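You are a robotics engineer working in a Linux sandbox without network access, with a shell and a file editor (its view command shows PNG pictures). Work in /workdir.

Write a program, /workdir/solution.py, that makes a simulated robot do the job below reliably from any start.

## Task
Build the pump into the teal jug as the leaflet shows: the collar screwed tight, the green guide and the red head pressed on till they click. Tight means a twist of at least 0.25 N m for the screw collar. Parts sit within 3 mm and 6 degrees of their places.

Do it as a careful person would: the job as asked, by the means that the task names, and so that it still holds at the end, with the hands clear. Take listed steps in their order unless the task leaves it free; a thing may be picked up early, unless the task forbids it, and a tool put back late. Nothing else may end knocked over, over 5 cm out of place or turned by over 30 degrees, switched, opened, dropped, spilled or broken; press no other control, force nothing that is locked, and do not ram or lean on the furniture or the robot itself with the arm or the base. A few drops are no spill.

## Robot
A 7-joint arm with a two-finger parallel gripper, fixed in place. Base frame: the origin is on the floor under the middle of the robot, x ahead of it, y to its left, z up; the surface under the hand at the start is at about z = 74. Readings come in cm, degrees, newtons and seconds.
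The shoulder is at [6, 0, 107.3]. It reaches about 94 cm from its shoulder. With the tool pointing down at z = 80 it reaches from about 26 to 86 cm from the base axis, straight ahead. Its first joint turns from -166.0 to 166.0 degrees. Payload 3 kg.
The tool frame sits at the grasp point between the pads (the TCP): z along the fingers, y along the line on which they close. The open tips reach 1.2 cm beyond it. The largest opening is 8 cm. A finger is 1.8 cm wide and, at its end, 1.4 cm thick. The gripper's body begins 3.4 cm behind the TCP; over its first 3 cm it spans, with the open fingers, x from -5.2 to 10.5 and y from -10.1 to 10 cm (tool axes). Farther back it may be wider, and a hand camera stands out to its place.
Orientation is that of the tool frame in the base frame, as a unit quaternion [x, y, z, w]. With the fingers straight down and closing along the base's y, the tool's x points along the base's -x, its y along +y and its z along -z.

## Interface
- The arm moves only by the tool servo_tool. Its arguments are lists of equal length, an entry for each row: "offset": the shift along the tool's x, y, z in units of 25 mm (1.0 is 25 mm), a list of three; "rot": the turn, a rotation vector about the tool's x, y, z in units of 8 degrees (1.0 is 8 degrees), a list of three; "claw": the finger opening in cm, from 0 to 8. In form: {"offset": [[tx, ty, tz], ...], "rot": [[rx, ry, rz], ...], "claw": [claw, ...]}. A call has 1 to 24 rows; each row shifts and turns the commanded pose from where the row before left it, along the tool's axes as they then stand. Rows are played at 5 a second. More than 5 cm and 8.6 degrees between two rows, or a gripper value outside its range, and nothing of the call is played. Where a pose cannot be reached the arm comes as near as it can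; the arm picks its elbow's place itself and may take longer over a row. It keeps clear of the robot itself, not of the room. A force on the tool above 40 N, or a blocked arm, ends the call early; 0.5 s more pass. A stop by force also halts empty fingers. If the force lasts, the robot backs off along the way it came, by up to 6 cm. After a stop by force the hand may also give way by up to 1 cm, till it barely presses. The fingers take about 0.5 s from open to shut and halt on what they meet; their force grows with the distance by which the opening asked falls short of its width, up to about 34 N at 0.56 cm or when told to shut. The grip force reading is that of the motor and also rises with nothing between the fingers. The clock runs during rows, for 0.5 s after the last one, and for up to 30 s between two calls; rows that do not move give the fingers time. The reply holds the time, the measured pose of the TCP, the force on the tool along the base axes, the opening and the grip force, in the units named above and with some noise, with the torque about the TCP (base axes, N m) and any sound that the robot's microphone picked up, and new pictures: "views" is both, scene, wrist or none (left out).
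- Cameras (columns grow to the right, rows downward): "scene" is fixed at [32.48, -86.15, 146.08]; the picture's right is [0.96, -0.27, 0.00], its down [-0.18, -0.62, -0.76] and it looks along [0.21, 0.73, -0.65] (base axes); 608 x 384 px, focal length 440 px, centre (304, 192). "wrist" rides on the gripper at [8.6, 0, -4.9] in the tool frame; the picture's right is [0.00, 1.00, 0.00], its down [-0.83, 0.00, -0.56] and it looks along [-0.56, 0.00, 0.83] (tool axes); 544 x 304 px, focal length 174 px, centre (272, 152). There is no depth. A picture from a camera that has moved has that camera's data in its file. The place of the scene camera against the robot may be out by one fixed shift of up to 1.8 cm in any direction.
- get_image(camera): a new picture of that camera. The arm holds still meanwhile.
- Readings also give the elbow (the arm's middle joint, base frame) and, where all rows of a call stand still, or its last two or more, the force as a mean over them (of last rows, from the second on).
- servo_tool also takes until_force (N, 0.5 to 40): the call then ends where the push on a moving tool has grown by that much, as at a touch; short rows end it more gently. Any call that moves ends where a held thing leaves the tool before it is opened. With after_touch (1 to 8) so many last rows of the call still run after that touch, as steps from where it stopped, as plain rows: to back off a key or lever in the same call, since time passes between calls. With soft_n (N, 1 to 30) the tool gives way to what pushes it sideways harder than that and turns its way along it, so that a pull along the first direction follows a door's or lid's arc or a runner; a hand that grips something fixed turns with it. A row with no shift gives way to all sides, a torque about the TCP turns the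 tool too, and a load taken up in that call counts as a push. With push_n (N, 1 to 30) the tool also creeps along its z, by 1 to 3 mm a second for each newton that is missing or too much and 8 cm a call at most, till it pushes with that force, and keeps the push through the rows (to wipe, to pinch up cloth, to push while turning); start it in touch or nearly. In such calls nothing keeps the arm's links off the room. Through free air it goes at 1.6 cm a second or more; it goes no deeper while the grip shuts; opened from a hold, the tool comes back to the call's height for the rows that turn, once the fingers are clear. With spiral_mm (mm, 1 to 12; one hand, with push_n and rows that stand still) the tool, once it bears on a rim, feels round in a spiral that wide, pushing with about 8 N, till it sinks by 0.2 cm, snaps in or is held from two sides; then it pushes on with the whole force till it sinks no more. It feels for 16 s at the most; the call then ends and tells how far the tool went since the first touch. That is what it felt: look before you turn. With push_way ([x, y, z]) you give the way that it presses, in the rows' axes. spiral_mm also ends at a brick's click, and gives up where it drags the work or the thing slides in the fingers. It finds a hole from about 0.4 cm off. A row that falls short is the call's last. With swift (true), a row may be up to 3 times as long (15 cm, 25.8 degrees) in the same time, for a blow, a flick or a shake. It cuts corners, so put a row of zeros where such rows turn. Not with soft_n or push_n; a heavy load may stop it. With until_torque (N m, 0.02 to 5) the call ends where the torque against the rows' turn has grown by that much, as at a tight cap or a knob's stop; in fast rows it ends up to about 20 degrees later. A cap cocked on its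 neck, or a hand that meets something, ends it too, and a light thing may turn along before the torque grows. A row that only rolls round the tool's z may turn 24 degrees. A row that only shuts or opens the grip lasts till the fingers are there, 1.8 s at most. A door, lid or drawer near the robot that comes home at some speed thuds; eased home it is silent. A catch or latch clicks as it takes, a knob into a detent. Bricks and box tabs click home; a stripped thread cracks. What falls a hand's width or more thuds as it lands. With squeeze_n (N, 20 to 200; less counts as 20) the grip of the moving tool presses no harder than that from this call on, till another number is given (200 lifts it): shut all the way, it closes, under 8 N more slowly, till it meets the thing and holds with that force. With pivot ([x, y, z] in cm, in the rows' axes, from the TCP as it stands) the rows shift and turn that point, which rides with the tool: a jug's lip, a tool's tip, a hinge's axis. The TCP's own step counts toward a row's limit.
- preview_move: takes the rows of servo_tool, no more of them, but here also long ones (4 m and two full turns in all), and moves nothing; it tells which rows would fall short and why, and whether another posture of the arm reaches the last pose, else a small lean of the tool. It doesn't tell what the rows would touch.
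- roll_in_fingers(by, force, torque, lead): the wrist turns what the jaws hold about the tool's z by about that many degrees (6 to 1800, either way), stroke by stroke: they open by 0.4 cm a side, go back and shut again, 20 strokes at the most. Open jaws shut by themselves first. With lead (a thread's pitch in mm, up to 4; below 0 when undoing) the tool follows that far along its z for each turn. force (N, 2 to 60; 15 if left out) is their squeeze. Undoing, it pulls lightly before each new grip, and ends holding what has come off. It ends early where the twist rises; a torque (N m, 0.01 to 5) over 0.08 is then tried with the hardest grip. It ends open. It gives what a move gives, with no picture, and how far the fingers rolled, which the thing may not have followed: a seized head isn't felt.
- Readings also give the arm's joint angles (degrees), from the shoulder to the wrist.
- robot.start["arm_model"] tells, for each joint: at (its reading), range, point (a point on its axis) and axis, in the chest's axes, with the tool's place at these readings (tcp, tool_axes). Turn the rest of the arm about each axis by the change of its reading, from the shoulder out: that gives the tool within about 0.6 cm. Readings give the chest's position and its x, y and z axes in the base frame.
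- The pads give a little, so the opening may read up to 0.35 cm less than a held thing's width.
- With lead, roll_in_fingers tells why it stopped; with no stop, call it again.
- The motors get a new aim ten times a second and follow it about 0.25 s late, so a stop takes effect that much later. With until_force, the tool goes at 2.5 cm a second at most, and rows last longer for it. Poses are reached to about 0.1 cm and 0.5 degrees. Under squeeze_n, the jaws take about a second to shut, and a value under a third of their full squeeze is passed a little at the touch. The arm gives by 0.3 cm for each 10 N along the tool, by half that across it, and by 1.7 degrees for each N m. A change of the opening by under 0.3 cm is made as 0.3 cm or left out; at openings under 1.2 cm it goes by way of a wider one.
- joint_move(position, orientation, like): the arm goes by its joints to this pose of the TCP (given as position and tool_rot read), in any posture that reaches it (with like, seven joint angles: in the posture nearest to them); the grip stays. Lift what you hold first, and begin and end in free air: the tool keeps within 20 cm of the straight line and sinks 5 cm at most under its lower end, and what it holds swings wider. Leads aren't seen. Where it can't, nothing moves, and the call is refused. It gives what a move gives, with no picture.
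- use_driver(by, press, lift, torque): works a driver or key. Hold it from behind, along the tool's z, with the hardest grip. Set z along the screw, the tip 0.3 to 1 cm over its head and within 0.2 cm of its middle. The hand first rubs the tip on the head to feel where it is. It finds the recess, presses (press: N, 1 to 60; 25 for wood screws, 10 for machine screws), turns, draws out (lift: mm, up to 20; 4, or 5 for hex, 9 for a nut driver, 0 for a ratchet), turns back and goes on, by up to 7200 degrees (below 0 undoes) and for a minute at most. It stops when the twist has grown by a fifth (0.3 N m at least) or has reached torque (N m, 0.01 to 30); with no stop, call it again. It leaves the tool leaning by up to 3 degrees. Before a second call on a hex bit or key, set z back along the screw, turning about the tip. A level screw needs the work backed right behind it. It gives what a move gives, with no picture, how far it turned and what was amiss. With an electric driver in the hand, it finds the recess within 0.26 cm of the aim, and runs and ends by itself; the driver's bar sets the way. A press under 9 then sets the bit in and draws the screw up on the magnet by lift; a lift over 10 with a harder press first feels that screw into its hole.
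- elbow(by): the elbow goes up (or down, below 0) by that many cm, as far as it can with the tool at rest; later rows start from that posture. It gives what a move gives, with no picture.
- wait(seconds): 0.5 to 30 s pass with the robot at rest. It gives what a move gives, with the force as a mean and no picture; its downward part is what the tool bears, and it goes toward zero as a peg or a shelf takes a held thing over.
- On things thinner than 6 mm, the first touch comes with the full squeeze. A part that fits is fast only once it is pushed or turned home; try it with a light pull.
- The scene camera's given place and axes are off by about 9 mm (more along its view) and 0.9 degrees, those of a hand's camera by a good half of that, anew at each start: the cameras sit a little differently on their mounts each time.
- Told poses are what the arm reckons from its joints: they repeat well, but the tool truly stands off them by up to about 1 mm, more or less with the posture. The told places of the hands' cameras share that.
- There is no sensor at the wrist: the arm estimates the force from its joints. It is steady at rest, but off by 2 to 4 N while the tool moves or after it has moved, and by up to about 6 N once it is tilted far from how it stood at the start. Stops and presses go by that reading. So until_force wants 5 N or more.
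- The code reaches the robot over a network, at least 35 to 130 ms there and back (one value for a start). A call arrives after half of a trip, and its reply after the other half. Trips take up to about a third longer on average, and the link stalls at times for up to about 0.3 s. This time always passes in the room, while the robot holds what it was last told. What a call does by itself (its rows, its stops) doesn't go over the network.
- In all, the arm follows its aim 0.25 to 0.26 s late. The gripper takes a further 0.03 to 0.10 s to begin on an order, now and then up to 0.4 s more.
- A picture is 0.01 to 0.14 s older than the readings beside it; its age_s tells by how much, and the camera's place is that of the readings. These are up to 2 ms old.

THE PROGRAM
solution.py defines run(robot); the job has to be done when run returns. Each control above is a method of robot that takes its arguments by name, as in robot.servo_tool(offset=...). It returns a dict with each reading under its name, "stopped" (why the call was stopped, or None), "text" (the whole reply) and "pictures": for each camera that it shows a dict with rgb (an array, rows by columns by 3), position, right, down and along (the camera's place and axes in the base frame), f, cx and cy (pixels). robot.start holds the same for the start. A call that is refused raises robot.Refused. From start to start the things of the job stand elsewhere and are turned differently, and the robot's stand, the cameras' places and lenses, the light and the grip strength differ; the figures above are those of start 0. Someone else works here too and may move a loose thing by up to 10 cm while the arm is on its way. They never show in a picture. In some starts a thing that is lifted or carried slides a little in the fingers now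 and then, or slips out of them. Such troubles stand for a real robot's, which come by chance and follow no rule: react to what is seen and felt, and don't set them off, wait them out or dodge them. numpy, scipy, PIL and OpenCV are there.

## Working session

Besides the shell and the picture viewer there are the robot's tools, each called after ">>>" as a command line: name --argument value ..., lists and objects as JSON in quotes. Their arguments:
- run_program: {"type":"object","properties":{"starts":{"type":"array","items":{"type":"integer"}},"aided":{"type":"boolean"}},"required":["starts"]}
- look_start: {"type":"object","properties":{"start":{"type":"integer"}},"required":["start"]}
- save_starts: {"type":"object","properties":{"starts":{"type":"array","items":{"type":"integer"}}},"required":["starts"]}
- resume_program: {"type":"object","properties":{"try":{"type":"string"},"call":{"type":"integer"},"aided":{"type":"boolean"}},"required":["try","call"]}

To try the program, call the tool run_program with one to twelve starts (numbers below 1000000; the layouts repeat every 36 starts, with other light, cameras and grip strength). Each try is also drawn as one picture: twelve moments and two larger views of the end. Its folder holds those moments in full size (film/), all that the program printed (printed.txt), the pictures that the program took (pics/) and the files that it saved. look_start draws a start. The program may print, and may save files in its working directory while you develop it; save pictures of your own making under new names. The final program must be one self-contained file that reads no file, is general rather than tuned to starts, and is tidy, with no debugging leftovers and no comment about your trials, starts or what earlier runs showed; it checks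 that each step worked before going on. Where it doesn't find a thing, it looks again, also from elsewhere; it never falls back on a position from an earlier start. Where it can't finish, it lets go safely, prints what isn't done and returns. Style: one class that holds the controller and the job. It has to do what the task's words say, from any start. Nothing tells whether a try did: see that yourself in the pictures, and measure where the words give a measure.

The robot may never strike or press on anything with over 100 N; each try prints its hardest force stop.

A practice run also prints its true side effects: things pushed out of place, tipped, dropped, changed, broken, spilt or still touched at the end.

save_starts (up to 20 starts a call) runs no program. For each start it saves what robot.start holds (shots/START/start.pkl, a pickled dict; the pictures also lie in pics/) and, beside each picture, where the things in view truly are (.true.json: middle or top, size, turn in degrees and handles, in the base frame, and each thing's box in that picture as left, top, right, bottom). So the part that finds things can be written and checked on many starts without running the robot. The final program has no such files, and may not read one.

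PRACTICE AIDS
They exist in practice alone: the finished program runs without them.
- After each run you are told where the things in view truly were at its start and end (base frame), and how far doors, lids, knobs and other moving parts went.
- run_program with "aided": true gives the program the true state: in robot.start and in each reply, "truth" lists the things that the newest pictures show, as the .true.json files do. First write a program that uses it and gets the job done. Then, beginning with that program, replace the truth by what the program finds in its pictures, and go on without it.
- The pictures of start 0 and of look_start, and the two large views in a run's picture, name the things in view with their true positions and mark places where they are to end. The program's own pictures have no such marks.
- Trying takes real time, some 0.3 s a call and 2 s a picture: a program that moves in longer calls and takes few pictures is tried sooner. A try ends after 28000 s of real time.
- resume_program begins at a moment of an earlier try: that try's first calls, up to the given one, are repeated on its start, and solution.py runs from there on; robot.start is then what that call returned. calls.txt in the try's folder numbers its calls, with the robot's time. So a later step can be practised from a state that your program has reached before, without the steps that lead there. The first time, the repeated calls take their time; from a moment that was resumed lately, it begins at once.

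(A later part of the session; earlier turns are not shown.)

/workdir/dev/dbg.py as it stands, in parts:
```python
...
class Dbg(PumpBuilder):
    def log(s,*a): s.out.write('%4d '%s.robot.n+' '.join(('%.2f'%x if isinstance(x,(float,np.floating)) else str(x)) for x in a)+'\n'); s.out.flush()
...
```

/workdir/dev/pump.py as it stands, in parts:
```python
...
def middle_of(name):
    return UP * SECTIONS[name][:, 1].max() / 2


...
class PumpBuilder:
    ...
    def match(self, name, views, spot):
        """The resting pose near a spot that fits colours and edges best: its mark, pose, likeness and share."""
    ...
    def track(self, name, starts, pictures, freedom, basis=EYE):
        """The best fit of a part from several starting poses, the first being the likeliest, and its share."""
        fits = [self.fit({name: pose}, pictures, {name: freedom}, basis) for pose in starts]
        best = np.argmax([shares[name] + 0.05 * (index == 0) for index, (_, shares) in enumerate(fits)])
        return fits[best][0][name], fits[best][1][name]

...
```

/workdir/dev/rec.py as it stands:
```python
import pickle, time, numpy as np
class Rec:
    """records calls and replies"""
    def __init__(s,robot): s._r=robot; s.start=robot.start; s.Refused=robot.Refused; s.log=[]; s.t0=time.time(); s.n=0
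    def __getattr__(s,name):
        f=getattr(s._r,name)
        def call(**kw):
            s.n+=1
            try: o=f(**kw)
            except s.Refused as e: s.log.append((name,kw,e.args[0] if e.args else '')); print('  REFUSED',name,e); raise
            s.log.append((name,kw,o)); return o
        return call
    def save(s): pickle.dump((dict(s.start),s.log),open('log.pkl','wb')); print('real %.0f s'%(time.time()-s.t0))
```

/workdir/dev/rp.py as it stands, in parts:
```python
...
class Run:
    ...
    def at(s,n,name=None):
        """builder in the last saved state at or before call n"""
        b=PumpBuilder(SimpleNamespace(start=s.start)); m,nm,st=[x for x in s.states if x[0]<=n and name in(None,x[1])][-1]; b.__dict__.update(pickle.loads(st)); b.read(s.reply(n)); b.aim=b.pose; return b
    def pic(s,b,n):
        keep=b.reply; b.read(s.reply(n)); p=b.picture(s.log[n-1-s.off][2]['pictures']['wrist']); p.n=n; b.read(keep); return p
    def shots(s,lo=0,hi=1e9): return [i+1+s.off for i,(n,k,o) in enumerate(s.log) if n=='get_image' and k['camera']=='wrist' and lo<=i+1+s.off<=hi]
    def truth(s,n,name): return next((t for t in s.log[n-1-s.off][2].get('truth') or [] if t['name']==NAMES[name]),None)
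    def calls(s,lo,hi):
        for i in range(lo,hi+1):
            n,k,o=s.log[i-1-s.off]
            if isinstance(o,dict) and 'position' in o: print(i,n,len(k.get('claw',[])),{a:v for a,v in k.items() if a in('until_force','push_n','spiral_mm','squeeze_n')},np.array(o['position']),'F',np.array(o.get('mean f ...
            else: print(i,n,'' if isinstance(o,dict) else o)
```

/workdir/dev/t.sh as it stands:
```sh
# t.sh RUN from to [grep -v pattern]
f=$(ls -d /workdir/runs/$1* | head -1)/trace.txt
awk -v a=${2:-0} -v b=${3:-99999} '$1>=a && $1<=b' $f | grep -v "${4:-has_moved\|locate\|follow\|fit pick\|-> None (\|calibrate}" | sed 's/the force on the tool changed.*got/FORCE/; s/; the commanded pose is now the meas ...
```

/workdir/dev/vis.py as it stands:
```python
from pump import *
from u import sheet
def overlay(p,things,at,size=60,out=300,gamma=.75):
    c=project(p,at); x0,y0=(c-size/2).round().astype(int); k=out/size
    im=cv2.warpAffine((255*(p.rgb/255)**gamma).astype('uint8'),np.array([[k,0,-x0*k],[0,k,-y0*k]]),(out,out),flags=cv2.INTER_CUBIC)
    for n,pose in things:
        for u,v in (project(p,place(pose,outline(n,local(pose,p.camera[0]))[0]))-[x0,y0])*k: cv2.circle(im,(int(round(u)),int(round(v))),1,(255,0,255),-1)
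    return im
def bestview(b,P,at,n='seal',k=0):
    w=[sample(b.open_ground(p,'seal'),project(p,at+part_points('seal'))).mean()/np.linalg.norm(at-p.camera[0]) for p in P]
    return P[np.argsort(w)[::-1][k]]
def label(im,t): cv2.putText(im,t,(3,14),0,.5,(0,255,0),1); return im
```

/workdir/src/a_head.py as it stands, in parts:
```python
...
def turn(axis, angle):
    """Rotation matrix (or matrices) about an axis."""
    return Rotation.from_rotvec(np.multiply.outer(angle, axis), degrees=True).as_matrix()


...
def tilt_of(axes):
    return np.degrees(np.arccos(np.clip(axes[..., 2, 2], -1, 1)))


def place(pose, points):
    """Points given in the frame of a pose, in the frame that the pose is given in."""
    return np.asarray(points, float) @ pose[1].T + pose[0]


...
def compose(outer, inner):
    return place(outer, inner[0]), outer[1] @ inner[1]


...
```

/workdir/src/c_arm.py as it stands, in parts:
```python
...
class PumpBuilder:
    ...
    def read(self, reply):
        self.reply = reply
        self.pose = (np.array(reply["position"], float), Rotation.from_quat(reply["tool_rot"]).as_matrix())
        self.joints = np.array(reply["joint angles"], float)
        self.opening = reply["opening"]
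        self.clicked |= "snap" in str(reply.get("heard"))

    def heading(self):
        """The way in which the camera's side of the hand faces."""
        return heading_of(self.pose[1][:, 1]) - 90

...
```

```bash
cd /workdir/dev; cat drop.py; sh t.sh 037_start62 261 400 | head -90; cat ../runs/037_start62/printed.txt | tail -20; ls ../runs/037_start62 ../runs/037_start62/film
```

```text
"""practice only: lets each part fall once, to try the recovery"""
from dbg import *
class Drop(Dbg):
    def install(s,name):
        if name not in s.dropped:
            s.dropped.add(name)
            if s.pick(name,s.direct_grasp) or s.pick(name,s.any_grasp):
                rng=s.rng
                for _ in range(40):
                    at=place(s.bench,[rng.uniform(-18,-8),rng.uniform(-22,22),rng.uniform(9,17)]); ax=tool_axes(heading_of(at-s.shoulder)+rng.uniform(-60,120),rng.uniform(-50,30))
                    j,m=s.solve(at[None],ax[None])
                    if m[0]==0 and s.gaps(j)[0]>2.5 and s.distance(s.ground(at)+UP)>3 and strain(j)[0]<1: break
                s.travel((at,ax),j[0]); s.log('TESTDROP',name,local(s.bench,at))
                s.move(claw=open_width(name),rest=4); s.move(claw=0,rest=4); s.check_load()
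        return super().install(name)
    def seating(s,name,grip):
        r=super().seating(name,grip)
        return (turn(UP,8)@r[0],r[1]) if r and name=='head' else r
    def state(s): return {k:v for k,v in super().state().items() if k!='rng'}
def run(robot):
    r=Rec(robot); b=Drop(r); b.out=open('trace.txt','w'); b.states=[]; b.dropped=set(); b.rng=np.random.default_rng(int(abs(robot.start['position'][0]*1000+robot.start['position'][1]*77)))
    try: b.build()
    except Exception: print(traceback.format_exc()[-700:])
    finish(r,b)
 261 TESTDROP spring [-10.24 -20.43 15.77]
 262 | heard: thud z 15.85 F [ 0.8 0.2 -0.5]
 270 find spring 2 True (([-15.37, -31.11, 0.89]), 'err [ 0. -0.06 -0.01] tilt 90.0/90')
 276 find spring 2 True (([-15.33, -30.91, 0.89]), 'err [ 0.04 0.14 -0.01] tilt 90.3/90')
 276 direct_grasp spring -> room 1.38 op 3.2 st 3.3 h 74 tilt 30 j [ -0. 26. -14. 140. -58. 29. -33.]
 283 fit measure_grip spring 1 share 0.55 d [ 0.01 -0.05 -0. ] [ 0. -0.01 -0.58] err [ 0.08 0.15 -0.05] tilt 90.9/90
 284 pick spring -> (True, 1.85)
 289 fit measure_grip spring 1 share 0.70 d [ 0.03 0.02 -0.09] [ 0.03 0.66 -0.03] err [0.05 0.04 0.05] tilt 0.9/1
 297 let_go -> [ 0.09 -0.04 13.27]
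 300 bore_shades -> [-1.02 -0.88 -0.78 -0.87 -0.98 -1.18 -1.46 -1.26 -0.99 -0.67 -0.38 -0.33]
 300 inspect spring -> 0.00
 310 find piston 2 True (([13.58, 20.69, 3.5 ]), 'err [-0.01 0.09 -0.01] tilt 0.0/0')
 310 direct_grasp piston -> room 1.90 op 2.3 st 5.2 h 90 tilt 0 j [ 27. 65. 0. 57. 0. 59. -63.]
 319 fit measure_grip piston 1 share 0.77 d [ 0.01 -0.02 -0.01] [-0.04 -0.05 0.02] err [-0.01 0.1 -0.02] tilt 0.1/0
 320 pick piston -> (True, 1.04)
 322 | heard: thud | stopped: the held thing left the tool z 16.39 F [ 1. -1.1 1.8]
 331 find piston 2 True (([12.51, 14.08, 0.81]), 'err [-0.05 -0.03 0.01] tilt 95.5/95')
 341 find piston 2 True (([12.52, 14.07, 0.79]), 'err [-0.04 -0.04 -0.02] tilt 95.3/95')
 341 pick piston -> (False, 0.0)
 349 find piston 2 True (([12.5 , 14.07, 0.76]), 'err [-0.05 -0.04 -0.04] tilt 94.9/95')
 349 any_grasp piston -> room 0.46 op 2.9 st 0.4 h -269 tilt 10 j [ 29. 66. -3. 60. -7. 58. -59.]
 359 fit measure_grip piston 1 share 0.81 d [-0. 0.05 0. ] [ 0. 0.02 -0.88] err [ 0.02 0.07 -0.05] tilt 94.5/95
 360 pick piston -> (True, 1.89)
 368 let_go -> [-10.92 30.34 1.18]
 374 find piston 2 True (([-10.99, 26.66, 0.74]), 'err [-0.02 0.03 -0.06] tilt 94.9/95')
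 374 direct_grasp piston -> room 1.11 op 2.3 st 5.2 h 90 tilt 5 j [ 39. 39. 3. 116. 5. 22. -54.]
 381 fit measure_grip piston 1 share 0.71 d [ 0.09 -0. 0.01] [ 0. -0.02 -0.04] err [-0.03 0.04 -0.05] tilt 94.0/94
 382 pick piston -> (True, 0.92)
 387 fit measure_grip piston 1 share 0.51 d [ 0.01 -0.01 -0.04] [-0.01 -0.38 -0. ] err [ 0.17 0.18 -0.11] tilt 0.5/5
 390 | stopped in row 9: FORCE z 20.64 F [2.7 1.7 1.4]
 393 | out of reach, approached as far as the arm can: row 10 (row 10: the arm is stretched; short by 0.0 cm and 0.0 degrees) | the tool went since the first touch: [0.09, 0.1
 394 push 24 -> [ 0.56 0.83 20.46]
 397 fit measure_grip piston 1 share 0.73 d [ 0.03 0.04 -0.19] [ 0.16 -3.81 0.54] err [ 0.12 0.34 -0.37] tilt 3.5/7
the seal slipped out of the fingers; trying again
the barrel slipped out of the fingers; trying again
the ball slipped out of the fingers; trying again
the spring slipped out of the fingers; trying again
the piston slipped out of the fingers; trying again
the piston isn't in the pump; trying again
the piston is nowhere to be seen; trying again
the piston is nowhere to be seen; trying again
the piston is nowhere to be seen; trying again
the piston is nowhere to be seen; trying again
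the piston is nowhere to be seen; trying again
the tries are used up; not done: piston, collar, guide, ring, head
real 973 s
calls 709
../runs/037_start62:
calls.txt
film
film.png
log.pkl
pics
printed.txt
solution.py
states.pkl
trace.txt

../runs/037_start62/film:
00_0s.png
01_32s.png
02_91s.png
03_139s.png
04_198s.png
05_274s.png
06_381s.png
07_522s.png
08_720s.png
09_846s.png
10_993s.png
11_1113s.png
```

```bash
cd /workdir/dev; sh t.sh 037_start62 381 440 "has_moved\|locate" | head -70; cat dbg.py | head -90; cat rp.py
```

```text
 381 fit measure_grip piston 1 share 0.71 d [ 0.09 -0. 0.01] [ 0. -0.02 -0.04] err [-0.03 0.04 -0.05] tilt 94.0/94
 382 pick piston -> (True, 0.92)
 387 fit measure_grip piston 1 share 0.51 d [ 0.01 -0.01 -0.04] [-0.01 -0.38 -0. ] err [ 0.17 0.18 -0.11] tilt 0.5/5
 387 fit follow barrel 3 share 0.86 d [ 0.01 0. -0.01] [ 0.06 -0.05 0. ] err [ 0.02 -0.01 0.01] tilt 0.4/0
 390 | stopped in row 9: FORCE z 20.64 F [2.7 1.7 1.4]
 393 | out of reach, approached as far as the arm can: row 10 (row 10: the arm is stretched; short by 0.0 cm and 0.0 degrees) | the tool went since the first touch: [0.09, 0.1
 394 push 24 -> [ 0.56 0.83 20.46]
 397 fit measure_grip piston 1 share 0.73 d [ 0.03 0.04 -0.19] [ 0.16 -3.81 0.54] err [ 0.12 0.34 -0.37] tilt 3.5/7
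 397 fit follow barrel 3 share 0.85 d [-0. 0.01 -0.01] [0.01 0.02 0. ] err [ 0.12 0.2 -0. ] tilt 0.3/0
 404 let_go -> [-0.05 -0.04 13.7 ]
 404 insert piston -> None
 411 push 30 -> [ 0.27 0.06 17.62]
 412 press_home piston -> None
 418 fit inspect piston 2 share 0.34 d [-0.14 -0.08 1.82] [-0.12 -0.24 -0. ] err [-1.95 -2.45 3.98] tilt 0.3/141
 418 fit follow barrel 2 share 0.77 d [-0.09 0. 0. ] [0.2 0.03 0. ] err [0.03 0. 0. ] tilt 0.2/0
 418 inspect piston -> None
"""dev wrapper: logs calls and prints diagnostics to trace.txt"""
import sys,time,pickle,traceback,io
from pump import *
import pump
from rec import Rec
np.set_printoptions(precision=2,suppress=True,linewidth=220)
NAMES=dict(seal='neck seal',piston='pump piston',guide='stem guide',ring='dose ring',head='pump head',collar='screw collar',barrel='pump barrel',spring='pump spring',ball='valve ball',neck='teal quart jug')
class Dbg(PumpBuilder):
    def log(s,*a): s.out.write('%4d '%s.robot.n+' '.join(('%.2f'%x if isinstance(x,(float,np.floating)) else str(x)) for x in a)+'\n'); s.out.flush()
    def truth(s,name):
        for n,k,o in reversed(s.robot.log):
            if n=='get_image':
                for t in o.get('truth') or []:
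                    if t['name']==NAMES[name]: return t
                return None
    def terr(s,name,pose):
        t=s.truth(name)
        if not t: return ''
        c=place(pose,middle_of(name)+([2.05,0,0] if name=='head' else [0,0,0]))
        if name=='neck': c=place(pose,[0,0,7])
        return 'err %s tilt %.1f/%s'%(c-t['centre'],tilt_of(pose[1]),t['tilt'])+(' yaw %.1f'%wrap(heading_of(pose[1][:,0])-t['yaw']-(90 if name=='neck' else 0)) if name in('head','neck') else '')
    def read(s,reply):
        super().read(reply)
        if hasattr(s,'out'):
            extra=[l for l in reply['text'].split('\n') if not any(l.startswith(k) for k in('t:','position','tool_rot','wrist_force','moment','opening','grip_force','joint ang','elbow','chest','truth','joints allow','mean force','stops so far'))]
            if extra: s.log('   |',' | '.join(extra)[:200],'z %.2f'%(s.pose[0][2]-74),'F',np.array(reply['wrist_force']))
    def find(s,name,pictures,around=None):
        r=super().find(name,pictures,around)
        s.log('find',name,len(pictures),r,(local(s.bench,s.spot_of(name)),s.terr(name,s.parts[name])) if r else ''); return r
    def track(s,name,starts,pictures,freedom,basis=EYE):
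        r=super().track(name,starts,pictures,freedom,basis); who=sys._getframe(1).f_code.co_name
        if who=='refine': who=sys._getframe(2).f_code.co_name
        if who not in('match','propped'):
            d=place(r[0],middle_of(name))-place(starts[0],middle_of(name))
            s.log('  fit',who,name,len(pictures),'share',r[1],'d',d@basis,turn_between(starts[0][1],r[0][1])@basis,s.terr(name,r[0]))
        return r
    def snap(s,camera='wrist'):
        p=super().snap(camera); p.n=s.robot.n; return p
    def state(s): return {k:v for k,v in s.__dict__.items() if k not in('robot','out','states','reply','pump_pictures','last_find')}
def wrap_method(name,show=lambda s,r,*a:r):
    f=getattr(PumpBuilder,name)
    def g(s,*a,**k):
        t=time.process_time(); s.states.append((s.robot.n,name,pickle.dumps(s.state())))
        r=f(s,*a,**k); s.log(name,*[x for x in a if isinstance(x,(str,int,float))],'->',show(s,r,*a),'(%.1fs)'%(time.process_time()-t)); return r
    setattr(Dbg,name,g)
gs=lambda s,r,*a: r and 'room %.2f op %.1f st %.1f h %.0f tilt %.0f j %s'%(r.room,r.opening,r.station,heading_of(r.pose[1][:,1])-90,180-tilt_of(r.pose[1]),r.joints.round())
for n in 'install insert set_down screw_collar inspect press_home twist bore_shades aim_spout shift clear_the_way rake'.split(): wrap_method(n)
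wrap_method('measure_jug',lambda s,r,*a:s.terr('neck',s.parts['neck']))
wrap_method('raking',lambda s,r,*a:r and (r[2]@s.bench[1],r[1].round(),180-tilt_of(r[0][1])))
wrap_method('pick',lambda s,r,*a:(r,s.opening))
wrap_method('direct_grasp',gs); wrap_method('any_grasp',gs)
wrap_method('locate_bench'); wrap_method('locate_leaflet'); wrap_method('stroke_range')
wrap_method('calibrate',lambda s,r,*a:'%s z %.2f %s'%(s.mount,s.bench[0][2],s.terr('neck',s.bench)))
wrap_method('push',lambda s,r,*a:'%s'%(r[0]-s.bench[0]))
wrap_method('let_go',lambda s,r,*a:'%s'%(s.parts[list(s.parts)[-1]][0]-s.bench[0]))
wrap_method('stroke',lambda s,r,*a:'%.2f %.2f'%r); wrap_method('orbit',lambda s,r,*a:'%s %s M %s'%(r,place(s.pose,COLLAR_GRIP)-s.bench[0],s.reply['moment']))
def make(robot):
    r=Rec(robot); b=Dbg(r); b.out=open('trace.txt','w'); b.states=[]; return r,b
def finish(r,b):
    pickle.dump(b.states,open('states.pkl','wb')); r.save(); print('calls',r.n)
def run(robot):
    r,b=make(robot)
    try: b.build()
    except Exception: print(traceback.format_exc()[-700:])
    finish(r,b)
"""offline access to a run"""
import glob
from dbg import *
from vis import *
class Run:
    def __init__(s,tag):
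        s.d=sorted(glob.glob('/workdir/runs/%s'%tag) or glob.glob('/workdir/runs/%s*'%tag))[-1]; s.start,s.log=pickle.load(open(s.d+'/log.pkl','rb')); s.states=pickle.load(open(s.d+'/states.pkl','rb'))
        s.off=s.start.get('offset',0)
    def reply(s,n): return next((o for _,k,o in s.log[:n-s.off][::-1] if isinstance(o,dict) and 'position' in o),s.start)
    def at(s,n,name=None):
        """builder in the last saved state at or before call n"""
        b=PumpBuilder(SimpleNamespace(start=s.start)); m,nm,st=[x for x in s.states if x[0]<=n and name in(None,x[1])][-1]; b.__dict__.update(pickle.loads(st)); b.read(s.reply(n)); b.aim=b.pose; return b
    def pic(s,b,n):
        keep=b.reply; b.read(s.reply(n)); p=b.picture(s.log[n-1-s.off][2]['pictures']['wrist']); p.n=n; b.read(keep); return p
    def shots(s,lo=0,hi=1e9): return [i+1+s.off for i,(n,k,o) in enumerate(s.log) if n=='get_image' and k['camera']=='wrist' and lo<=i+1+s.off<=hi]
    def truth(s,n,name): return next((t for t in s.log[n-1-s.off][2].get('truth') or [] if t['name']==NAMES[name]),None)
    def calls(s,lo,hi):
        for i in range(lo,hi+1):
            n,k,o=s.log[i-1-s.off]
            if isinstance(o,dict) and 'position' in o: print(i,n,len(k.get('claw',[])),{a:v for a,v in k.items() if a in('until_force','push_n','spiral_mm','squeeze_n')},np.array(o['position']),'F',np.array(o.get('mean force',o['wrist_force'])),'op',o['opening'],o.get('heard') or '',(o['stopped'] or '')[:40])
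            else: print(i,n,'' if isinstance(o,dict) else o)
```

```bash
cd /workdir/dev; export OMP_NUM_THREADS=1; cat vis.py | head -40; cat > q20.py <<'E'
from rp import *
r=Run('037_start62')
r.calls(376,418)
for n in r.shots(376,440):
    t=r.truth(n,'piston'); print(n, t and (t['centre'],t['tilt'],t['yaw']))
E
python q20.py
```

```text
from pump import *
from u import sheet
def overlay(p,things,at,size=60,out=300,gamma=.75):
    c=project(p,at); x0,y0=(c-size/2).round().astype(int); k=out/size
    im=cv2.warpAffine((255*(p.rgb/255)**gamma).astype('uint8'),np.array([[k,0,-x0*k],[0,k,-y0*k]]),(out,out),flags=cv2.INTER_CUBIC)
    for n,pose in things:
        for u,v in (project(p,place(pose,outline(n,local(pose,p.camera[0]))[0]))-[x0,y0])*k: cv2.circle(im,(int(round(u)),int(round(v))),1,(255,0,255),-1)
    return im
def bestview(b,P,at,n='seal',k=0):
    w=[sample(b.open_ground(p,'seal'),project(p,at+part_points('seal'))).mean()/np.linalg.norm(at-p.camera[0]) for p in P]
    return P[np.argsort(w)[::-1][k]]
def label(im,t): cv2.putText(im,t,(3,14),0,.5,(0,255,0),1); return im
376 joint_move 0 {} [50.6  39.93 79.48] F [ 0.7 -0.2 -0.1] op 2.4  
377 servo_tool 2 {} [50.72 39.86 79.38] F [ 1.3 -0.8 -0.8] op 2.4  
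378 get_image 
379 servo_tool 10 {'until_force': 10} [50.73 39.84 75.47] F [ 1.1 -1.6 -2. ] op 2.4  
380 servo_tool 5 {'squeeze_n': 30} [50.74 39.83 75.47] F [ 1.51 -1.15 -1.7 ] op 0.92  
381 get_image 
382 servo_tool 9 {'until_force': 18} [50.78 39.84 79.4 ] F [ 1.6 -1.1 -1.1] op 0.92  
383 servo_tool 9 {} [ 50.79  39.79 100.05] F [ 0.9  0.3 -1.8] op 0.92  
384 joint_move 0 {} [62.31 15.81 99.99] F [ 2.6  1.3 -1.3] op 0.92  
385 servo_tool 2 {} [62.37 15.7  96.3 ] F [ 2.9  1.  -0.9] op 0.92  
386 servo_tool 2 {} [62.37 15.71 96.28] F [ 2.78  1.14 -1.3 ] op 0.92  
387 get_image 
388 servo_tool 2 {} [62.22 15.81 95.58] F [ 3.2  1.4 -2.4] op 0.92  
389 servo_tool 2 {} [62.29 15.77 95.57] F [ 2.8  0.5 -2.2] op 0.92  
390 servo_tool 9 {'until_force': 24} [62.29 15.78 94.64] F [2.7 1.7 1.4] op 0.92  stopped in row 9: the force on the tool 
391 servo_tool 5 {} [62.29 15.78 94.64] F [2.72 1.67 1.52] op 0.92  
392 servo_tool 1 {} [62.3  15.78 94.64] F [2.9 1.7 1.6] op 0.92  
393 servo_tool 10 {'push_n': 24, 'spiral_mm': 3} [62.37 15.86 94.46] F [2.39 2.03 6.69] op 0.92  
394 servo_tool 2 {} [62.33 15.84 94.48] F [1.8 3.5 4. ] op 0.92  
395 servo_tool 2 {} [62.38 15.8  96.21] F [ 2.8  1.8 -1.1] op 0.92  
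396 servo_tool 2 {} [62.36 15.76 96.21] F [ 1.7  1.3 -1. ] op 0.92  
397 get_image 
398 servo_tool 2 {} [62.39 15.84 95.74] F [ 1.6  1.7 -1.4] op 0.92  
399 servo_tool 2 {} [62.38 15.86 95.73] F [ 0.9  1.8 -1.2] op 0.92  
400 servo_tool 9 {'until_force': 24} [62.36 15.92 94.38] F [ 4.7  2.1 16.8] op 0.92  
401 servo_tool 8 {'until_force': 24} [62.31 15.94 93.13] F [ 7.8  6.3 22.5] op 0.94  
402 servo_tool 1 {} [62.26 15.85 93.21] F [4.3 1.7 1.5] op 0.92  
403 servo_tool 4 {} [62.26 15.85 93.16] F [ 3.88  0.71 -1.71] op 3.72  
404 servo_tool 8 {'until_force': 18} [62.24 15.82 97.13] F [ 1.5  1.5 -2.5] op 3.72  
405 servo_tool 4 {} [ 62.12  15.78 105.09] F [ 2.1  2.3 -1.2] op 3.72  
406 joint_move 0 {} [ 61.88  15.05 105.07] F [ 1.6 -1.2  0.5] op 3.72  
407 servo_tool 3 {} [61.94 15.05 97.88] F [ 2.3  0.  -0.9] op 3.72  
408 servo_tool 5 {} [61.91 15.01 97.8 ] F [ 2.1  -0.01 -0.72] op 0.0  
409 servo_tool 12 {'until_force': 8} [61.9  15.03 94.31] F [ 0.5 -0.5 -1. ] op 0.0  
410 servo_tool 10 {'push_n': 30} [62.08 15.09 91.62] F [-3.23 -2.45 13.88] op 0.0  
411 servo_tool 2 {} [62.1  15.02 91.66] F [ 0.7 -1.9  8.9] op 0.0  
412 servo_tool 5 {} [61.8  15.06 98.33] F [ 1.4 -0.2 -2. ] op 0.0  
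413 joint_move 0 {} [ 62.14  15.52 100.87] F [ 0.9  0.  -1.6] op 0.0  
414 servo_tool 2 {} [ 62.13  15.52 100.87] F [ 0.86 -0.18 -1.34] op 0.0  
415 get_image 
416 joint_move 0 {} [ 62.4   14.78 100.92] F [ 0.6 -0.4 -1.7] op 0.0  
417 servo_tool 2 {} [ 62.4   14.76 100.92] F [ 0.6  -0.4  -1.69] op 0.0  
418 get_image 
378 ([50.7, 41.6, 74.8], 95, 176.0)
381 ([50.8, 41.7, 74.8], 94, 176.0)
387 ([61.8, 14.8, 94.5], 5, -176.0)
397 ([61.8, 14.7, 94.5], 7, -177.0)
415 ([63.7, 17.4, 87.9], 141, 132.0)
418 ([63.7, 17.4, 87.9], 141, 132.0)
421 ([63.7, 17.4, 87.9], 141, 132.0)
424 ([63.7, 17.4, 87.9], 141, 132.0)
427 ([63.7, 17.4, 87.9], 141, 132.0)
430 ([63.7, 17.4, 87.9], 141, 132.0)
433 ([63.7, 17.4, 87.9], 141, 132.0)
436 ([63.7, 17.4, 87.9], 141, 132.0)
439 ([63.7, 17.4, 87.9], 141, 132.0)
```

```bash
cd /workdir/dev; export OMP_NUM_THREADS=1; cat u.py; cat > q20.py <<'E'
from rp import *
r=Run('037_start62')
b=r.at(384)
ims=[]
for n in (381,387,397,415,418):
    p=r.pic(b,n)
    t=r.truth(n,'piston')
    ims.append(label(overlay(p,[],np.array(t['centre']),size=130,out=400),str(n)))
print(b.grip)
import PIL.Image as I
I.fromarray(np.vstack([np.hstack(ims[:3]),np.hstack(ims[3:]+[0*ims[0]])])).save('/workdir/dev/o.png')
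for n in (390,393,400,401,409,410,411): print(n, r.log[n-1][2]['text'][:100].replace('\n',' | '), r.log[n-1][2]['moment'], [l for l in r.log[n-1][2]['text'].split('\n') if 'touch' in l or 'heard' in l or 'stop' in l])
E
python q20.py
```

```text
import json,pickle,numpy as np
from PIL import Image
def load(s): return pickle.load(open(f'/workdir/shots/{s}/start.pkl','rb'))
def truth(s):
    T={}
    for c in('scene','wrist'):
        for t in json.load(open(f'/workdir/shots/{s}/pics/000_{c}.true.json'))['things']: T[t['name']]=t
    return T
def ray(p,u,v):
    d=np.array(p['along'])+np.array(p['right'])*(u-p['cx'])/p['f']+np.array(p['down'])*(v-p['cy'])/p['f']
    return np.array(p['position']),d/np.linalg.norm(d)
def onz(p,u,v,z):
    o,d=ray(p,u,v); return o+d*(z-o[2])/d[2]
def proj(p,X):
    d=np.asarray(X,float)-np.array(p['position']); z=d@np.array(p['along'])
    return np.stack([p['cx']+p['f']*(d@np.array(p['right']))/z,p['cy']+p['f']*(d@np.array(p['down']))/z],-1)
def pic(path):
    p=json.load(open(path.replace('.png','.json'))); p['rgb']=np.array(Image.open(path).convert('RGB')); return p
def sheet(paths,out,cols=3,scale=1,crop=None):
    ims=[Image.open(p).convert('RGB') if isinstance(p,str) else Image.fromarray(p) for p in paths]
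    if crop: ims=[m.crop(crop) for m in ims]
    ims=[m.resize((int(m.width*scale),int(m.height*scale)),Image.BICUBIC) for m in ims]
    w=max(m.width for m in ims);h=max(m.height for m in ims)
    W=Image.new('RGB',(w*cols,h*((len(ims)+cols-1)//cols)))
    for i,m in enumerate(ims): W.paste(m,(w*(i%cols),h*(i//cols)))
    W.save(out)
(array([-5.34, -0.  ,  0.95]), array([[ 0.02,  0.  ,  1.  ],
       [ 0.  , -1.  ,  0.  ],
       [ 1.  ,  0.  , -0.02]]))
390 t: 654.7 | position: [62.29, 15.78, 94.64] | tool_rot: [-0.353, 0.614, -0.354, -0.611] | wrist_force: [2.7 [-0.28, -0.04, 0.05] ['stops so far: 1, the hardest at 40 N', "stopped in row 9: the force on the tool changed by as much as was asked; the commanded pose now lies on the row's line, as far along as the tool got"]
393 t: 674.4 | position: [62.37, 15.86, 94.46] | tool_rot: [-0.343, 0.619, -0.347, -0.616] | wrist_force: [3.0 [-0.4, 0.09, 0.03] ['the tool went since the first touch: [0.09, 0.1, -0.16]', 'stops so far: 1, the hardest at 40 N']
400 t: 682.2 | position: [62.36, 15.92, 94.38] | tool_rot: [0.337, -0.596, 0.366, 0.631] | wrist_force: [4.7,  [-0.48, 0.0, -0.21] ['stops so far: 1, the hardest at 40 N']
401 t: 684.7 | position: [62.31, 15.94, 93.13] | tool_rot: [0.337, -0.595, 0.371, 0.628] | wrist_force: [7.8,  [-0.44, -0.05, -0.05] ['stops so far: 1, the hardest at 40 N']
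409 t: 700.4 | position: [61.9, 15.03, 94.31] | tool_rot: [-0.503, 0.864, 0.002, 0.001] | wrist_force: [0.5, - [-0.02, 0.13, 0.23] ['stops so far: 1, the hardest at 40 N']
410 t: 703.0 | position: [62.08, 15.09, 91.62] | tool_rot: [-0.502, 0.865, 0.001, 0.008] | wrist_force: [-7.2, [0.3, 0.27, 0.04] ['stops so far: 1, the hardest at 40 N']
411 t: 704.1 | position: [62.1, 15.02, 91.66] | tool_rot: [-0.503, 0.864, 0.0, 0.004] | wrist_force: [0.7, -1. [0.18, 0.17, 0.16] ['stops so far: 1, the hardest at 40 N']
```

View /workdir/dev/o.png

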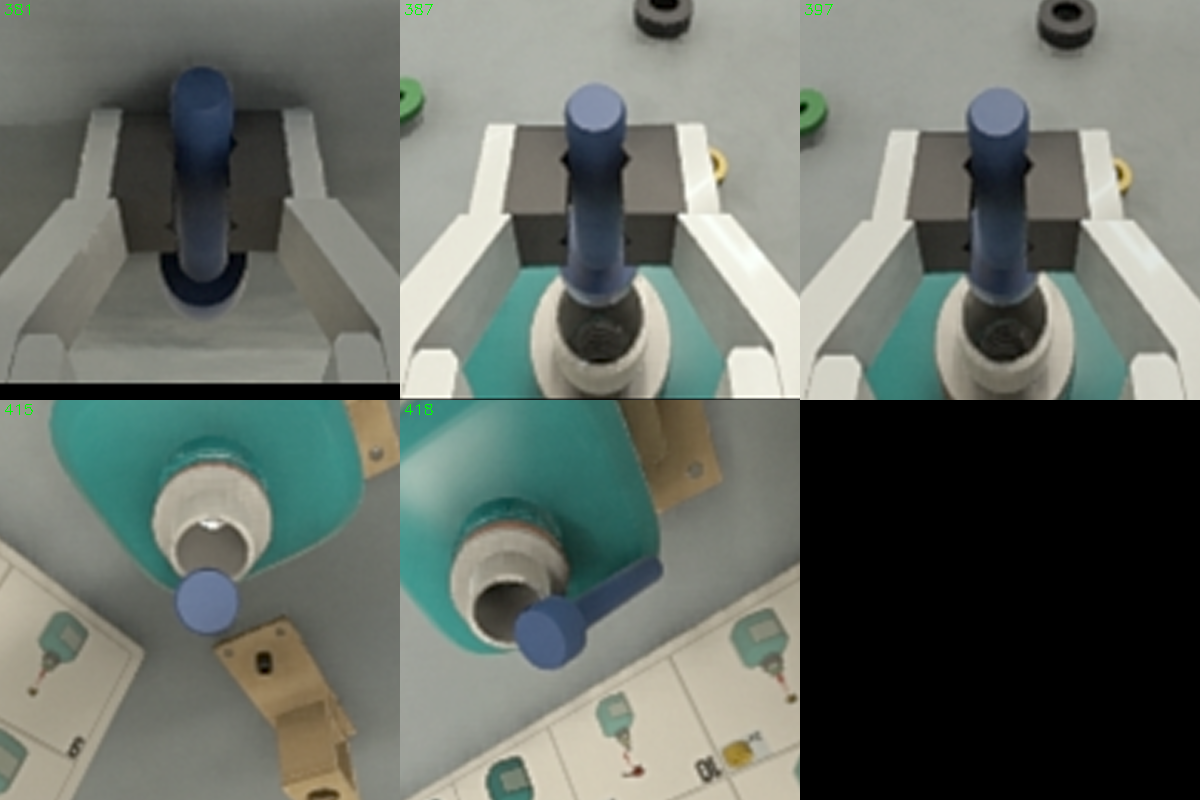

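```bash
cd /workdir/dev; export OMP_NUM_THREADS=1; cat > q21.py <<'E'
import re,glob,collections,numpy as np
rows=collections.defaultdict(list)
for f in sorted(glob.glob('/workdir/runs/03[3-7]_*/trace.txt')):
    L=open(f).read().split('\n')
    for i,l in enumerate(L):
        m=re.match(r'\s*(\d+)\s+fit measure_grip (\w+) 1 share (\S+) d \[(.*?)\] \[(.*?)\] err \[(.*?)\] tilt (\S+)/(\S+)',l)
        if m and 'fit follow' in L[i+1]:
            e=np.array(m[6].split(),float); a,b=float(m[7]),float(m[8])
            rows[m[2]].append((f.split('/')[3],int(m[1]),float(m[3]),np.array(m[4].split(),float),np.array(m[5].split(),float),e,a,b))
np.set_printoptions(precision=2,suppress=True)
for k,v in rows.items():
    print(k,len(v),'share med %.2f'%np.median([x[2] for x in v]))
    for x in v:
        if k!='ball' and (abs(x[6]-x[7])>2 or np.abs(x[5]).max()>0.25 or x[7]>3 or np.abs(x[3]).max()>.25): print('   ',*x)
E
python q21.py
cat > q22.py <<'E'
from rp import *
for d in sorted(glob.glob('/workdir/runs/03[67]_*')):
    r=Run(d.split('/')[-1])
    for n,name,st in r.states:
        if name=='insert' and pickle.loads(st)['held']=='piston':
            out=[]
            for i in range(n,n+22):
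                nm,k,o=r.log[i]
                if k.get('until_force')==24 or k.get('spiral_mm'): out.append('%s z%.2f F%.0f%s'%('S' if k.get('spiral_mm') else '',o['position'][2]-74,o['wrist_force'][2],'!' if o['stopped'] else ''))
            g=pickle.loads(st)['grip']
            print(d[-11:],'lean %.0f'%np.degrees(np.arctan2(-g[1][0,2],-g[1][2,2])),out)
E
python q22.py
```

```text
seal 51 share med 0.77
barrel 50 share med 0.84
    033_start13 123 0.86 [-0.03  0.01 -0.32] [-0.01 -0.08 -0.  ] [-0.02  0.08  0.14] 0.2 0.0
    033_start22 123 0.81 [0.04 0.   0.08] [-0.15 -0.08 -0.01] [-0.01 -0.02  0.26] 0.1 0.0
    033_start4 109 0.46 [ 0.04 -0.    0.04] [-0.05  0.31  0.01] [-0.02 -0.13  0.07] 0.3 3.0
    034_start16 543 0.62 [-0.    0.01 -0.04] [-0.03  0.12  0.  ] [ 0.05 -0.13  0.34] 0.1 3.0
    035_start20 125 0.8 [ 0.05 -0.01 -0.29] [-0.02 -0.85 -0.02] [-0.03 -0.    0.  ] 1.1 1.0
    035_start23 123 0.88 [ 0.    0.01 -0.49] [-0.03 -1.31 -0.05] [-0.12  0.03  0.05] 1.5 2.0
    035_start8 118 0.88 [ 0.08 -0.03 -0.5 ] [-0.21  0.77  0.13] [ 0.12 -0.07 -0.04] 0.7 0.0
    036_start35 121 0.78 [-0.03 -0.01 -0.4 ] [ 0.01 -0.56  0.  ] [-0.06  0.09  0.01] 0.5 1.0
ball 47 share med 0.52
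spring 48 share med 0.66
    033_start10 174 0.68 [0.01 0.   0.  ] [-0.07 -0.88 -0.07] [-0.01 -0.27  0.04] 0.9 0.0
    033_start13 194 0.57 [ 0.01  0.01 -0.31] [-0.    1.21 -0.  ] [-0.04  0.03 -0.13] 1.2 1.0
    033_start15 219 0.72 [ 0.01  0.02 -0.2 ] [-0.01 -2.14 -0.02] [-0.12 -0.07 -0.27] 2.3 0.0
    033_start18 218 0.61 [-0.    0.02 -1.08] [-0.02  0.53  0.01] [-0.05  0.09 -1.06] 0.6 0.0
    033_start4 241 0.6 [-0.   -0.02 -0.4 ] [-0.03 -2.42 -0.08] [ 0.19  0.12 -0.44] 2.3 1.0
    034_start16 694 0.62 [ 0.01 -0.01 -0.19] [-0.01 -2.87 -0.04] [ 0.02 -0.   -0.16] 2.9 0.0
    034_start19 266 0.74 [-0.02 -0.02  0.06] [ 0.03  1.31 -0.04] [ 0.02 -0.15 -0.25] 1.4 177.0
    034_start28 309 0.71 [-0.    0.   -0.44] [ 0.03  0.05 -0.  ] [-0.12  0.01 -0.55] 0.1 3.0
    034_start3 287 0.79 [-0.03  0.01 -0.28] [ 0.03  1.57 -0.03] [-0.06 -0.1  -0.27] 1.6 1.0
    034_start33 284 0.77 [ 0.02 -0.02 -0.24] [-0.02 -2.15 -0.05] [ 0.11  0.02 -0.22] 2.2 0.0
    034_start7 323 0.82 [ 0.02 -0.01 -0.04] [-0.02  0.07  0.  ] [0.07 0.08 0.14] 0.2 177.0
    035_start18 215 0.6 [-0.   -0.04 -0.27] [-0.  -0.6 -0. ] [ 0.06  0.05 -0.28] 0.6 0.0
    035_start20 197 0.62 [ 0.01  0.03 -0.19] [ 0.01 -3.28  0.07] [ 0.04  0.15 -0.23] 3.3 0.0
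    035_start24 217 0.73 [ 0.03  0.02 -0.19] [-0.03 -1.76 -0.06] [-0.03  0.08 -0.26] 1.7 0.0
    035_start25 376 0.69 [ 0.    0.03 -0.35] [ 0.02  0.3  -0.01] [ 0.03  0.24 -0.32] 0.3 0.0
    035_start6 221 0.58 [ 0.   -0.02 -0.03] [-0.01  0.04  0.  ] [ 0.1   0.38 -0.1 ] 0.2 0.0
    036_start32 204 0.8 [-0.01  0.01 -0.24] [0.01 0.23 0.  ] [ 0.2   0.23 -0.41] 0.2 8.0
    036_start35 198 0.63 [ 0.01 -0.01 -0.24] [ 0.02 -2.55  0.05] [ 0.04  0.09 -0.33] 2.5 0.0
    036_start8 286 0.69 [ 0.01 -0.01 -0.22] [-0.01 -2.08 -0.02] [-0.    0.02 -0.19] 2.2 0.0
    037_start41 307 0.76 [ 0.    0.   -0.01] [-0.    0.19 -0.  ] [ 0.06 -0.    0.02] 0.2 180.0
    037_start46 284 0.73 [ 0.    0.07 -0.04] [ 0.01  0.54 -0.  ] [-0.04 -0.09 -0.09] 0.4 177.0
    037_start58 314 0.53 [ 0.05 -0.02 -0.32] [ 0.03  0.58 -0.01] [ 0.13 -0.03 -0.21] 0.4 0.0
    037_start64 304 0.69 [0.02 0.05 0.02] [ 0.04 -1.51  0.05] [-0.08  0.01  0.04] 1.3 180.0
    037_start67 311 0.52 [ 0.01 -0.01  0.01] [-0.   -0.02 -0.  ] [0.04 0.   0.08] 0.3 178.0
piston 49 share med 0.84
    037_start41 363 0.88 [ 0.01  0.01 -0.02] [-0.08  0.1   0.01] [-0.01  0.01  0.05] 0.5 3.0
    037_start41 372 0.78 [ 0.01 -0.    0.13] [-0.09 -0.35 -0.04] [0.01 0.   0.12] 0.4 4.0
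    037_start62 387 0.51 [ 0.01 -0.01 -0.04] [-0.01 -0.38 -0.  ] [ 0.17  0.18 -0.11] 0.5 5.0
    037_start62 397 0.73 [ 0.03  0.04 -0.19] [ 0.16 -3.81  0.54] [ 0.12  0.34 -0.37] 3.5 7.0
collar 47 share med 0.81
    034_start9 552 0.89 [-0.05  0.04 -0.06] [ 0.01 -3.6   0.05] [-0.07  0.02 -0.  ] 3.9 4.0
    035_start18 314 0.71 [-0.02 -0.02 -0.74] [ 0.04 -0.58  0.01] [ 0.    0.04 -0.05] 0.3 0.0
    036_start30 238 0.77 [-0.   -0.02 -0.44] [-0.01 -1.65 -0.01] [-0.04  0.03 -0.08] 1.3 1.0
guide 43 share med 0.87
    036_start30 391 0.84 [ 0.01 -0.   -0.28] [ 0.    0.41 -0.  ] [-0.05  0.03 -0.02] 0.3 0.0
ring 42 share med 0.79
    034_start33 852 0.88 [ 0.02 -0.02 -0.02] [-0.    0.55  0.01] [-0.   -0.02  0.05] 0.7 180.0
    034_start9 807 0.87 [-0.01  0.01 -0.04] [-0.    0.32 -0.  ] [-0.05 -0.03 -0.02] 0.3 180.0
    035_start11 668 0.9 [-0.01 -0.02  0.02] [ 0.01  0.13 -0.  ] [0.05 0.04 0.08] 0.0 180.0
    037_start39 644 0.64 [ 0.   -0.   -0.01] [ 0.   -0.53 -0.  ] [-0.03 -0.04 -0.01] 0.6 179.0
    037_start64 630 0.82 [0.03 0.01 0.05] [ 0. -1.  0.] [ 0.02 -0.04 -0.01] 1.1 179.0
    037_start67 777 0.82 [-0.01  0.02 -0.  ] [-0.    0.13  0.  ] [ 0.08  0.05 -0.  ] 0.2 180.0
head 41 share med 0.70
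    037_start67 944 0.77 [-0.    0.01  0.03] [-0.01 -3.21 -0.44] [ 0.05 -0.08  0.06] 3.3 5.0
036_start11 lean -5 [' z20.34 F9', ' z19.01 F13']
036_start14 lean -0 [' z20.57 F7', ' z19.25 F11']
036_start27 lean -25 [' z20.26 F8', ' z18.67 F9']
036_start29 lean -0 [' z20.61 F11', ' z19.22 F14']
036_start30 lean 0 [' z20.55 F9', ' z19.14 F12']
036_start32 lean -10 [' z20.49 F12', ' z19.11 F14']
036_start34 lean -30 [' z20.10 F6', ' z18.39 F7']
036_start35 lean 0 [' z20.55 F10', ' z19.17 F13']
/036_start8 lean -0 [' z20.43 F4', ' z19.14 F10']
037_start39 lean -94 [' z19.78 F9', ' z18.39 F15']
037_start41 lean 54 [' z20.70 F4!', 'S z20.60 F10', ' z20.45 F23', ' z17.81 F2']
037_start46 lean 51 [' z19.59 F1', ' z17.96 F2']
037_start52 lean 55 [' z18.90 F5', ' z17.52 F12']
037_start58 lean 56 [' z19.90 F10', ' z18.32 F9']
037_start62 lean -89 [' z20.64 F1!', 'S z20.46 F6', ' z20.38 F17', ' z19.13 F22']
037_start64 lean -89 [' z19.52 F3', ' z18.04 F7']
037_start67 lean 90 [' z19.68 F8', ' z18.32 F12']
```

```bash
cd /workdir/dev; export OMP_NUM_THREADS=1; nproc; cat > q23.py <<'E'
from rp import *
import re
from multiprocessing import Pool
def true_foot(t,name):
    return np.array(t['centre']),t['tilt'],t['yaw']
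def job(d):
    r=Run(d.split('/')[-1]); out=[]
    L=open(d+'/trace.txt').read().split('\n')
    for i,l in enumerate(L):
        m=re.match(r'\s*(\d+)\s+fit measure_grip (\w+) 1 share',l)
        if m and 'fit follow' in L[i+1] and m[2]!='ball':
            n=int(m[1]); b=r.at(n,'insert'); name=m[2]
            if b.held!=name: continue
            p=r.pic(b,n); pose=compose(b.pose,b.grip); t=r.truth(n,name)
            if not t: continue
            res=[]
            for tilts in ([0],[0,-5,5,-10,10]):
                starts=[]
                for a in tilts:
                    R=turn(b.pose[1][:,1],a)
                    for s in (SLIDES if a==0 else [0]):
                        starts.append((b.pose[0]+R@(pose[0]-b.pose[0])-s*UP,R@pose[1]))
                q,sh=b.track(name,starts,[p],SLIDING_FREEDOM,turn(UP,b.heading()))
                c=place(q,middle_of(name)+([2.05,0,0] if name=='head' else [0,0,0]))
                res.append((sh,c-t['centre'],tilt_of(q[1])))
            out.append((d[-11:],n,name,min(t['tilt'],180-t['tilt']),res))
    return out
with Pool(4) as P: R=sum(P.map(job,sorted(glob.glob('/workdir/runs/03[5-7]_*'))),[])
print(len(R))
for d,n,name,tilt,res in R:
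    if abs(res[0][2]-res[1][2])>0.5 or tilt>2: print(d,n,name,tilt,*['| %.2f %s %.1f'%x for x in res])
E
time python q23.py
```

```text
1
226
035_start12 329 spring 0 | 0.61 [ 0.1  -0.1   0.04] 0.5 | 0.71 [ 0.1   0.04 -0.02] 5.1
035_start14 118 seal 0 | 0.68 [ 0.1  -0.02  0.1 ] 0.2 | 0.74 [0.12 0.11 0.02] 1.1
035_start17 280 spring 2 | 0.68 [0.06 0.1  0.01] 0.9 | 0.77 [ 0.27  0.35 -0.07] 9.8
035_start25 376 spring 0 | 0.69 [ 0.03  0.24 -0.32] 0.3 | 0.70 [-0.03  0.09 -0.07] 6.2
/035_start4 202 spring 0 | 0.56 [ 0.07  0.15 -0.25] 0.9 | 0.68 [-0.01  0.04 -0.17] 4.2
/035_start6 221 spring 0 | 0.58 [ 0.1   0.38 -0.1 ] 0.2 | 0.70 [0.18 0.66 0.01] 9.2
036_start11 198 spring 1 | 0.55 [0.09 0.04 0.06] 0.2 | 0.65 [0.21 0.12 0.  ] 4.5
036_start27 218 spring 1 | 0.49 [-0.02  0.03  0.14] 0.2 | 0.62 [ 0.06 -0.26  0.09] 6.9
036_start30 170 spring 0 | 0.53 [-0.02  0.01 -0.  ] 0.7 | 0.59 [0.   0.32 0.04] 10.3
036_start32 204 spring 8 | 0.79 [ 0.19  0.22 -0.4 ] 0.2 | 0.79 [ 0.19  0.22 -0.4 ] 0.2
036_start34 195 spring 0 | 0.58 [-0.11 -0.13  0.01] 0.5 | 0.70 [-0.03  0.04  0.08] 4.9
037_start39 644 ring 1 | 0.64 [-0.03 -0.04 -0.01] 0.6 | 0.70 [-0.04 -0.06 -0.02] 2.4
037_start41 363 piston 3 | 0.88 [-0.01  0.01  0.05] 0.5 | 0.88 [-0.01  0.01  0.05] 0.5
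037_start41 372 piston 4 | 0.82 [0.01 0.   0.12] 0.5 | 0.90 [0.15 0.08 0.09] 4.8
037_start41 621 guide 3 | 0.86 [0.12 0.03 0.19] 3.2 | 0.86 [0.12 0.03 0.19] 3.2
037_start46 284 spring 3 | 0.73 [-0.04 -0.09 -0.09] 0.4 | 0.73 [-0.04 -0.09 -0.09] 0.4
037_start52 321 spring 1 | 0.74 [-0.05 -0.   -0.09] 0.5 | 0.81 [ 0.01 -0.06 -0.12] 5.1
037_start58 314 spring 0 | 0.53 [ 0.13 -0.03 -0.21] 0.4 | 0.61 [ 0.23 -0.21  0.23] 9.6
037_start62 387 piston 5 | 0.51 [ 0.17  0.18 -0.11] 0.5 | 0.80 [0.07 0.02 0.11] 6.1
037_start62 397 piston 7 | 0.71 [ 0.13  0.35 -0.36] 3.5 | 0.80 [0.   0.06 0.02] 7.7
037_start67 311 spring 2 | 0.52 [0.04 0.   0.08] 0.3 | 0.62 [-0.03  0.21  0.2 ] 10.1
037_start67 944 head 5 | 0.77 [ 0.05 -0.08  0.06] 3.3 | 0.77 [ 0.05 -0.08  0.06] 3.3
real	0m56.925s
user	1m50.840s
sys	0m1.390s
```

```bash
cd /workdir/dev; export OMP_NUM_THREADS=1; sed -i "s/m\[2\]!='ball'/m[2] in ('piston','barrel')/; s/\[0,-5,5,-10,10\]/[0,-3,3,-6,6,-9,9]/; s/03\[5-7\]_/03[3-7]_/" q23.py; time python q23.py
```

```text
99
/033_start4 109 barrel 3 | 0.46 [-0.02 -0.13  0.07] 0.3 | 0.46 [-0.02 -0.13  0.07] 0.3
034_start16 543 barrel 3 | 0.62 [ 0.05 -0.13  0.34] 0.1 | 0.83 [-0.02 -0.02  0.02] 3.0
037_start41 363 piston 3 | 0.88 [-0.01  0.01  0.05] 0.5 | 0.88 [-0.01  0.01  0.05] 0.5
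037_start41 372 piston 4 | 0.82 [0.01 0.   0.12] 0.5 | 0.88 [0.09 0.05 0.1 ] 3.2
037_start62 387 piston 5 | 0.51 [ 0.17  0.18 -0.11] 0.5 | 0.80 [0.06 0.   0.08] 6.0
037_start62 397 piston 7 | 0.71 [ 0.13  0.35 -0.36] 3.5 | 0.80 [0.03 0.11 0.12] 7.9
real	0m32.810s
user	0m59.854s
sys	0m2.050s
```

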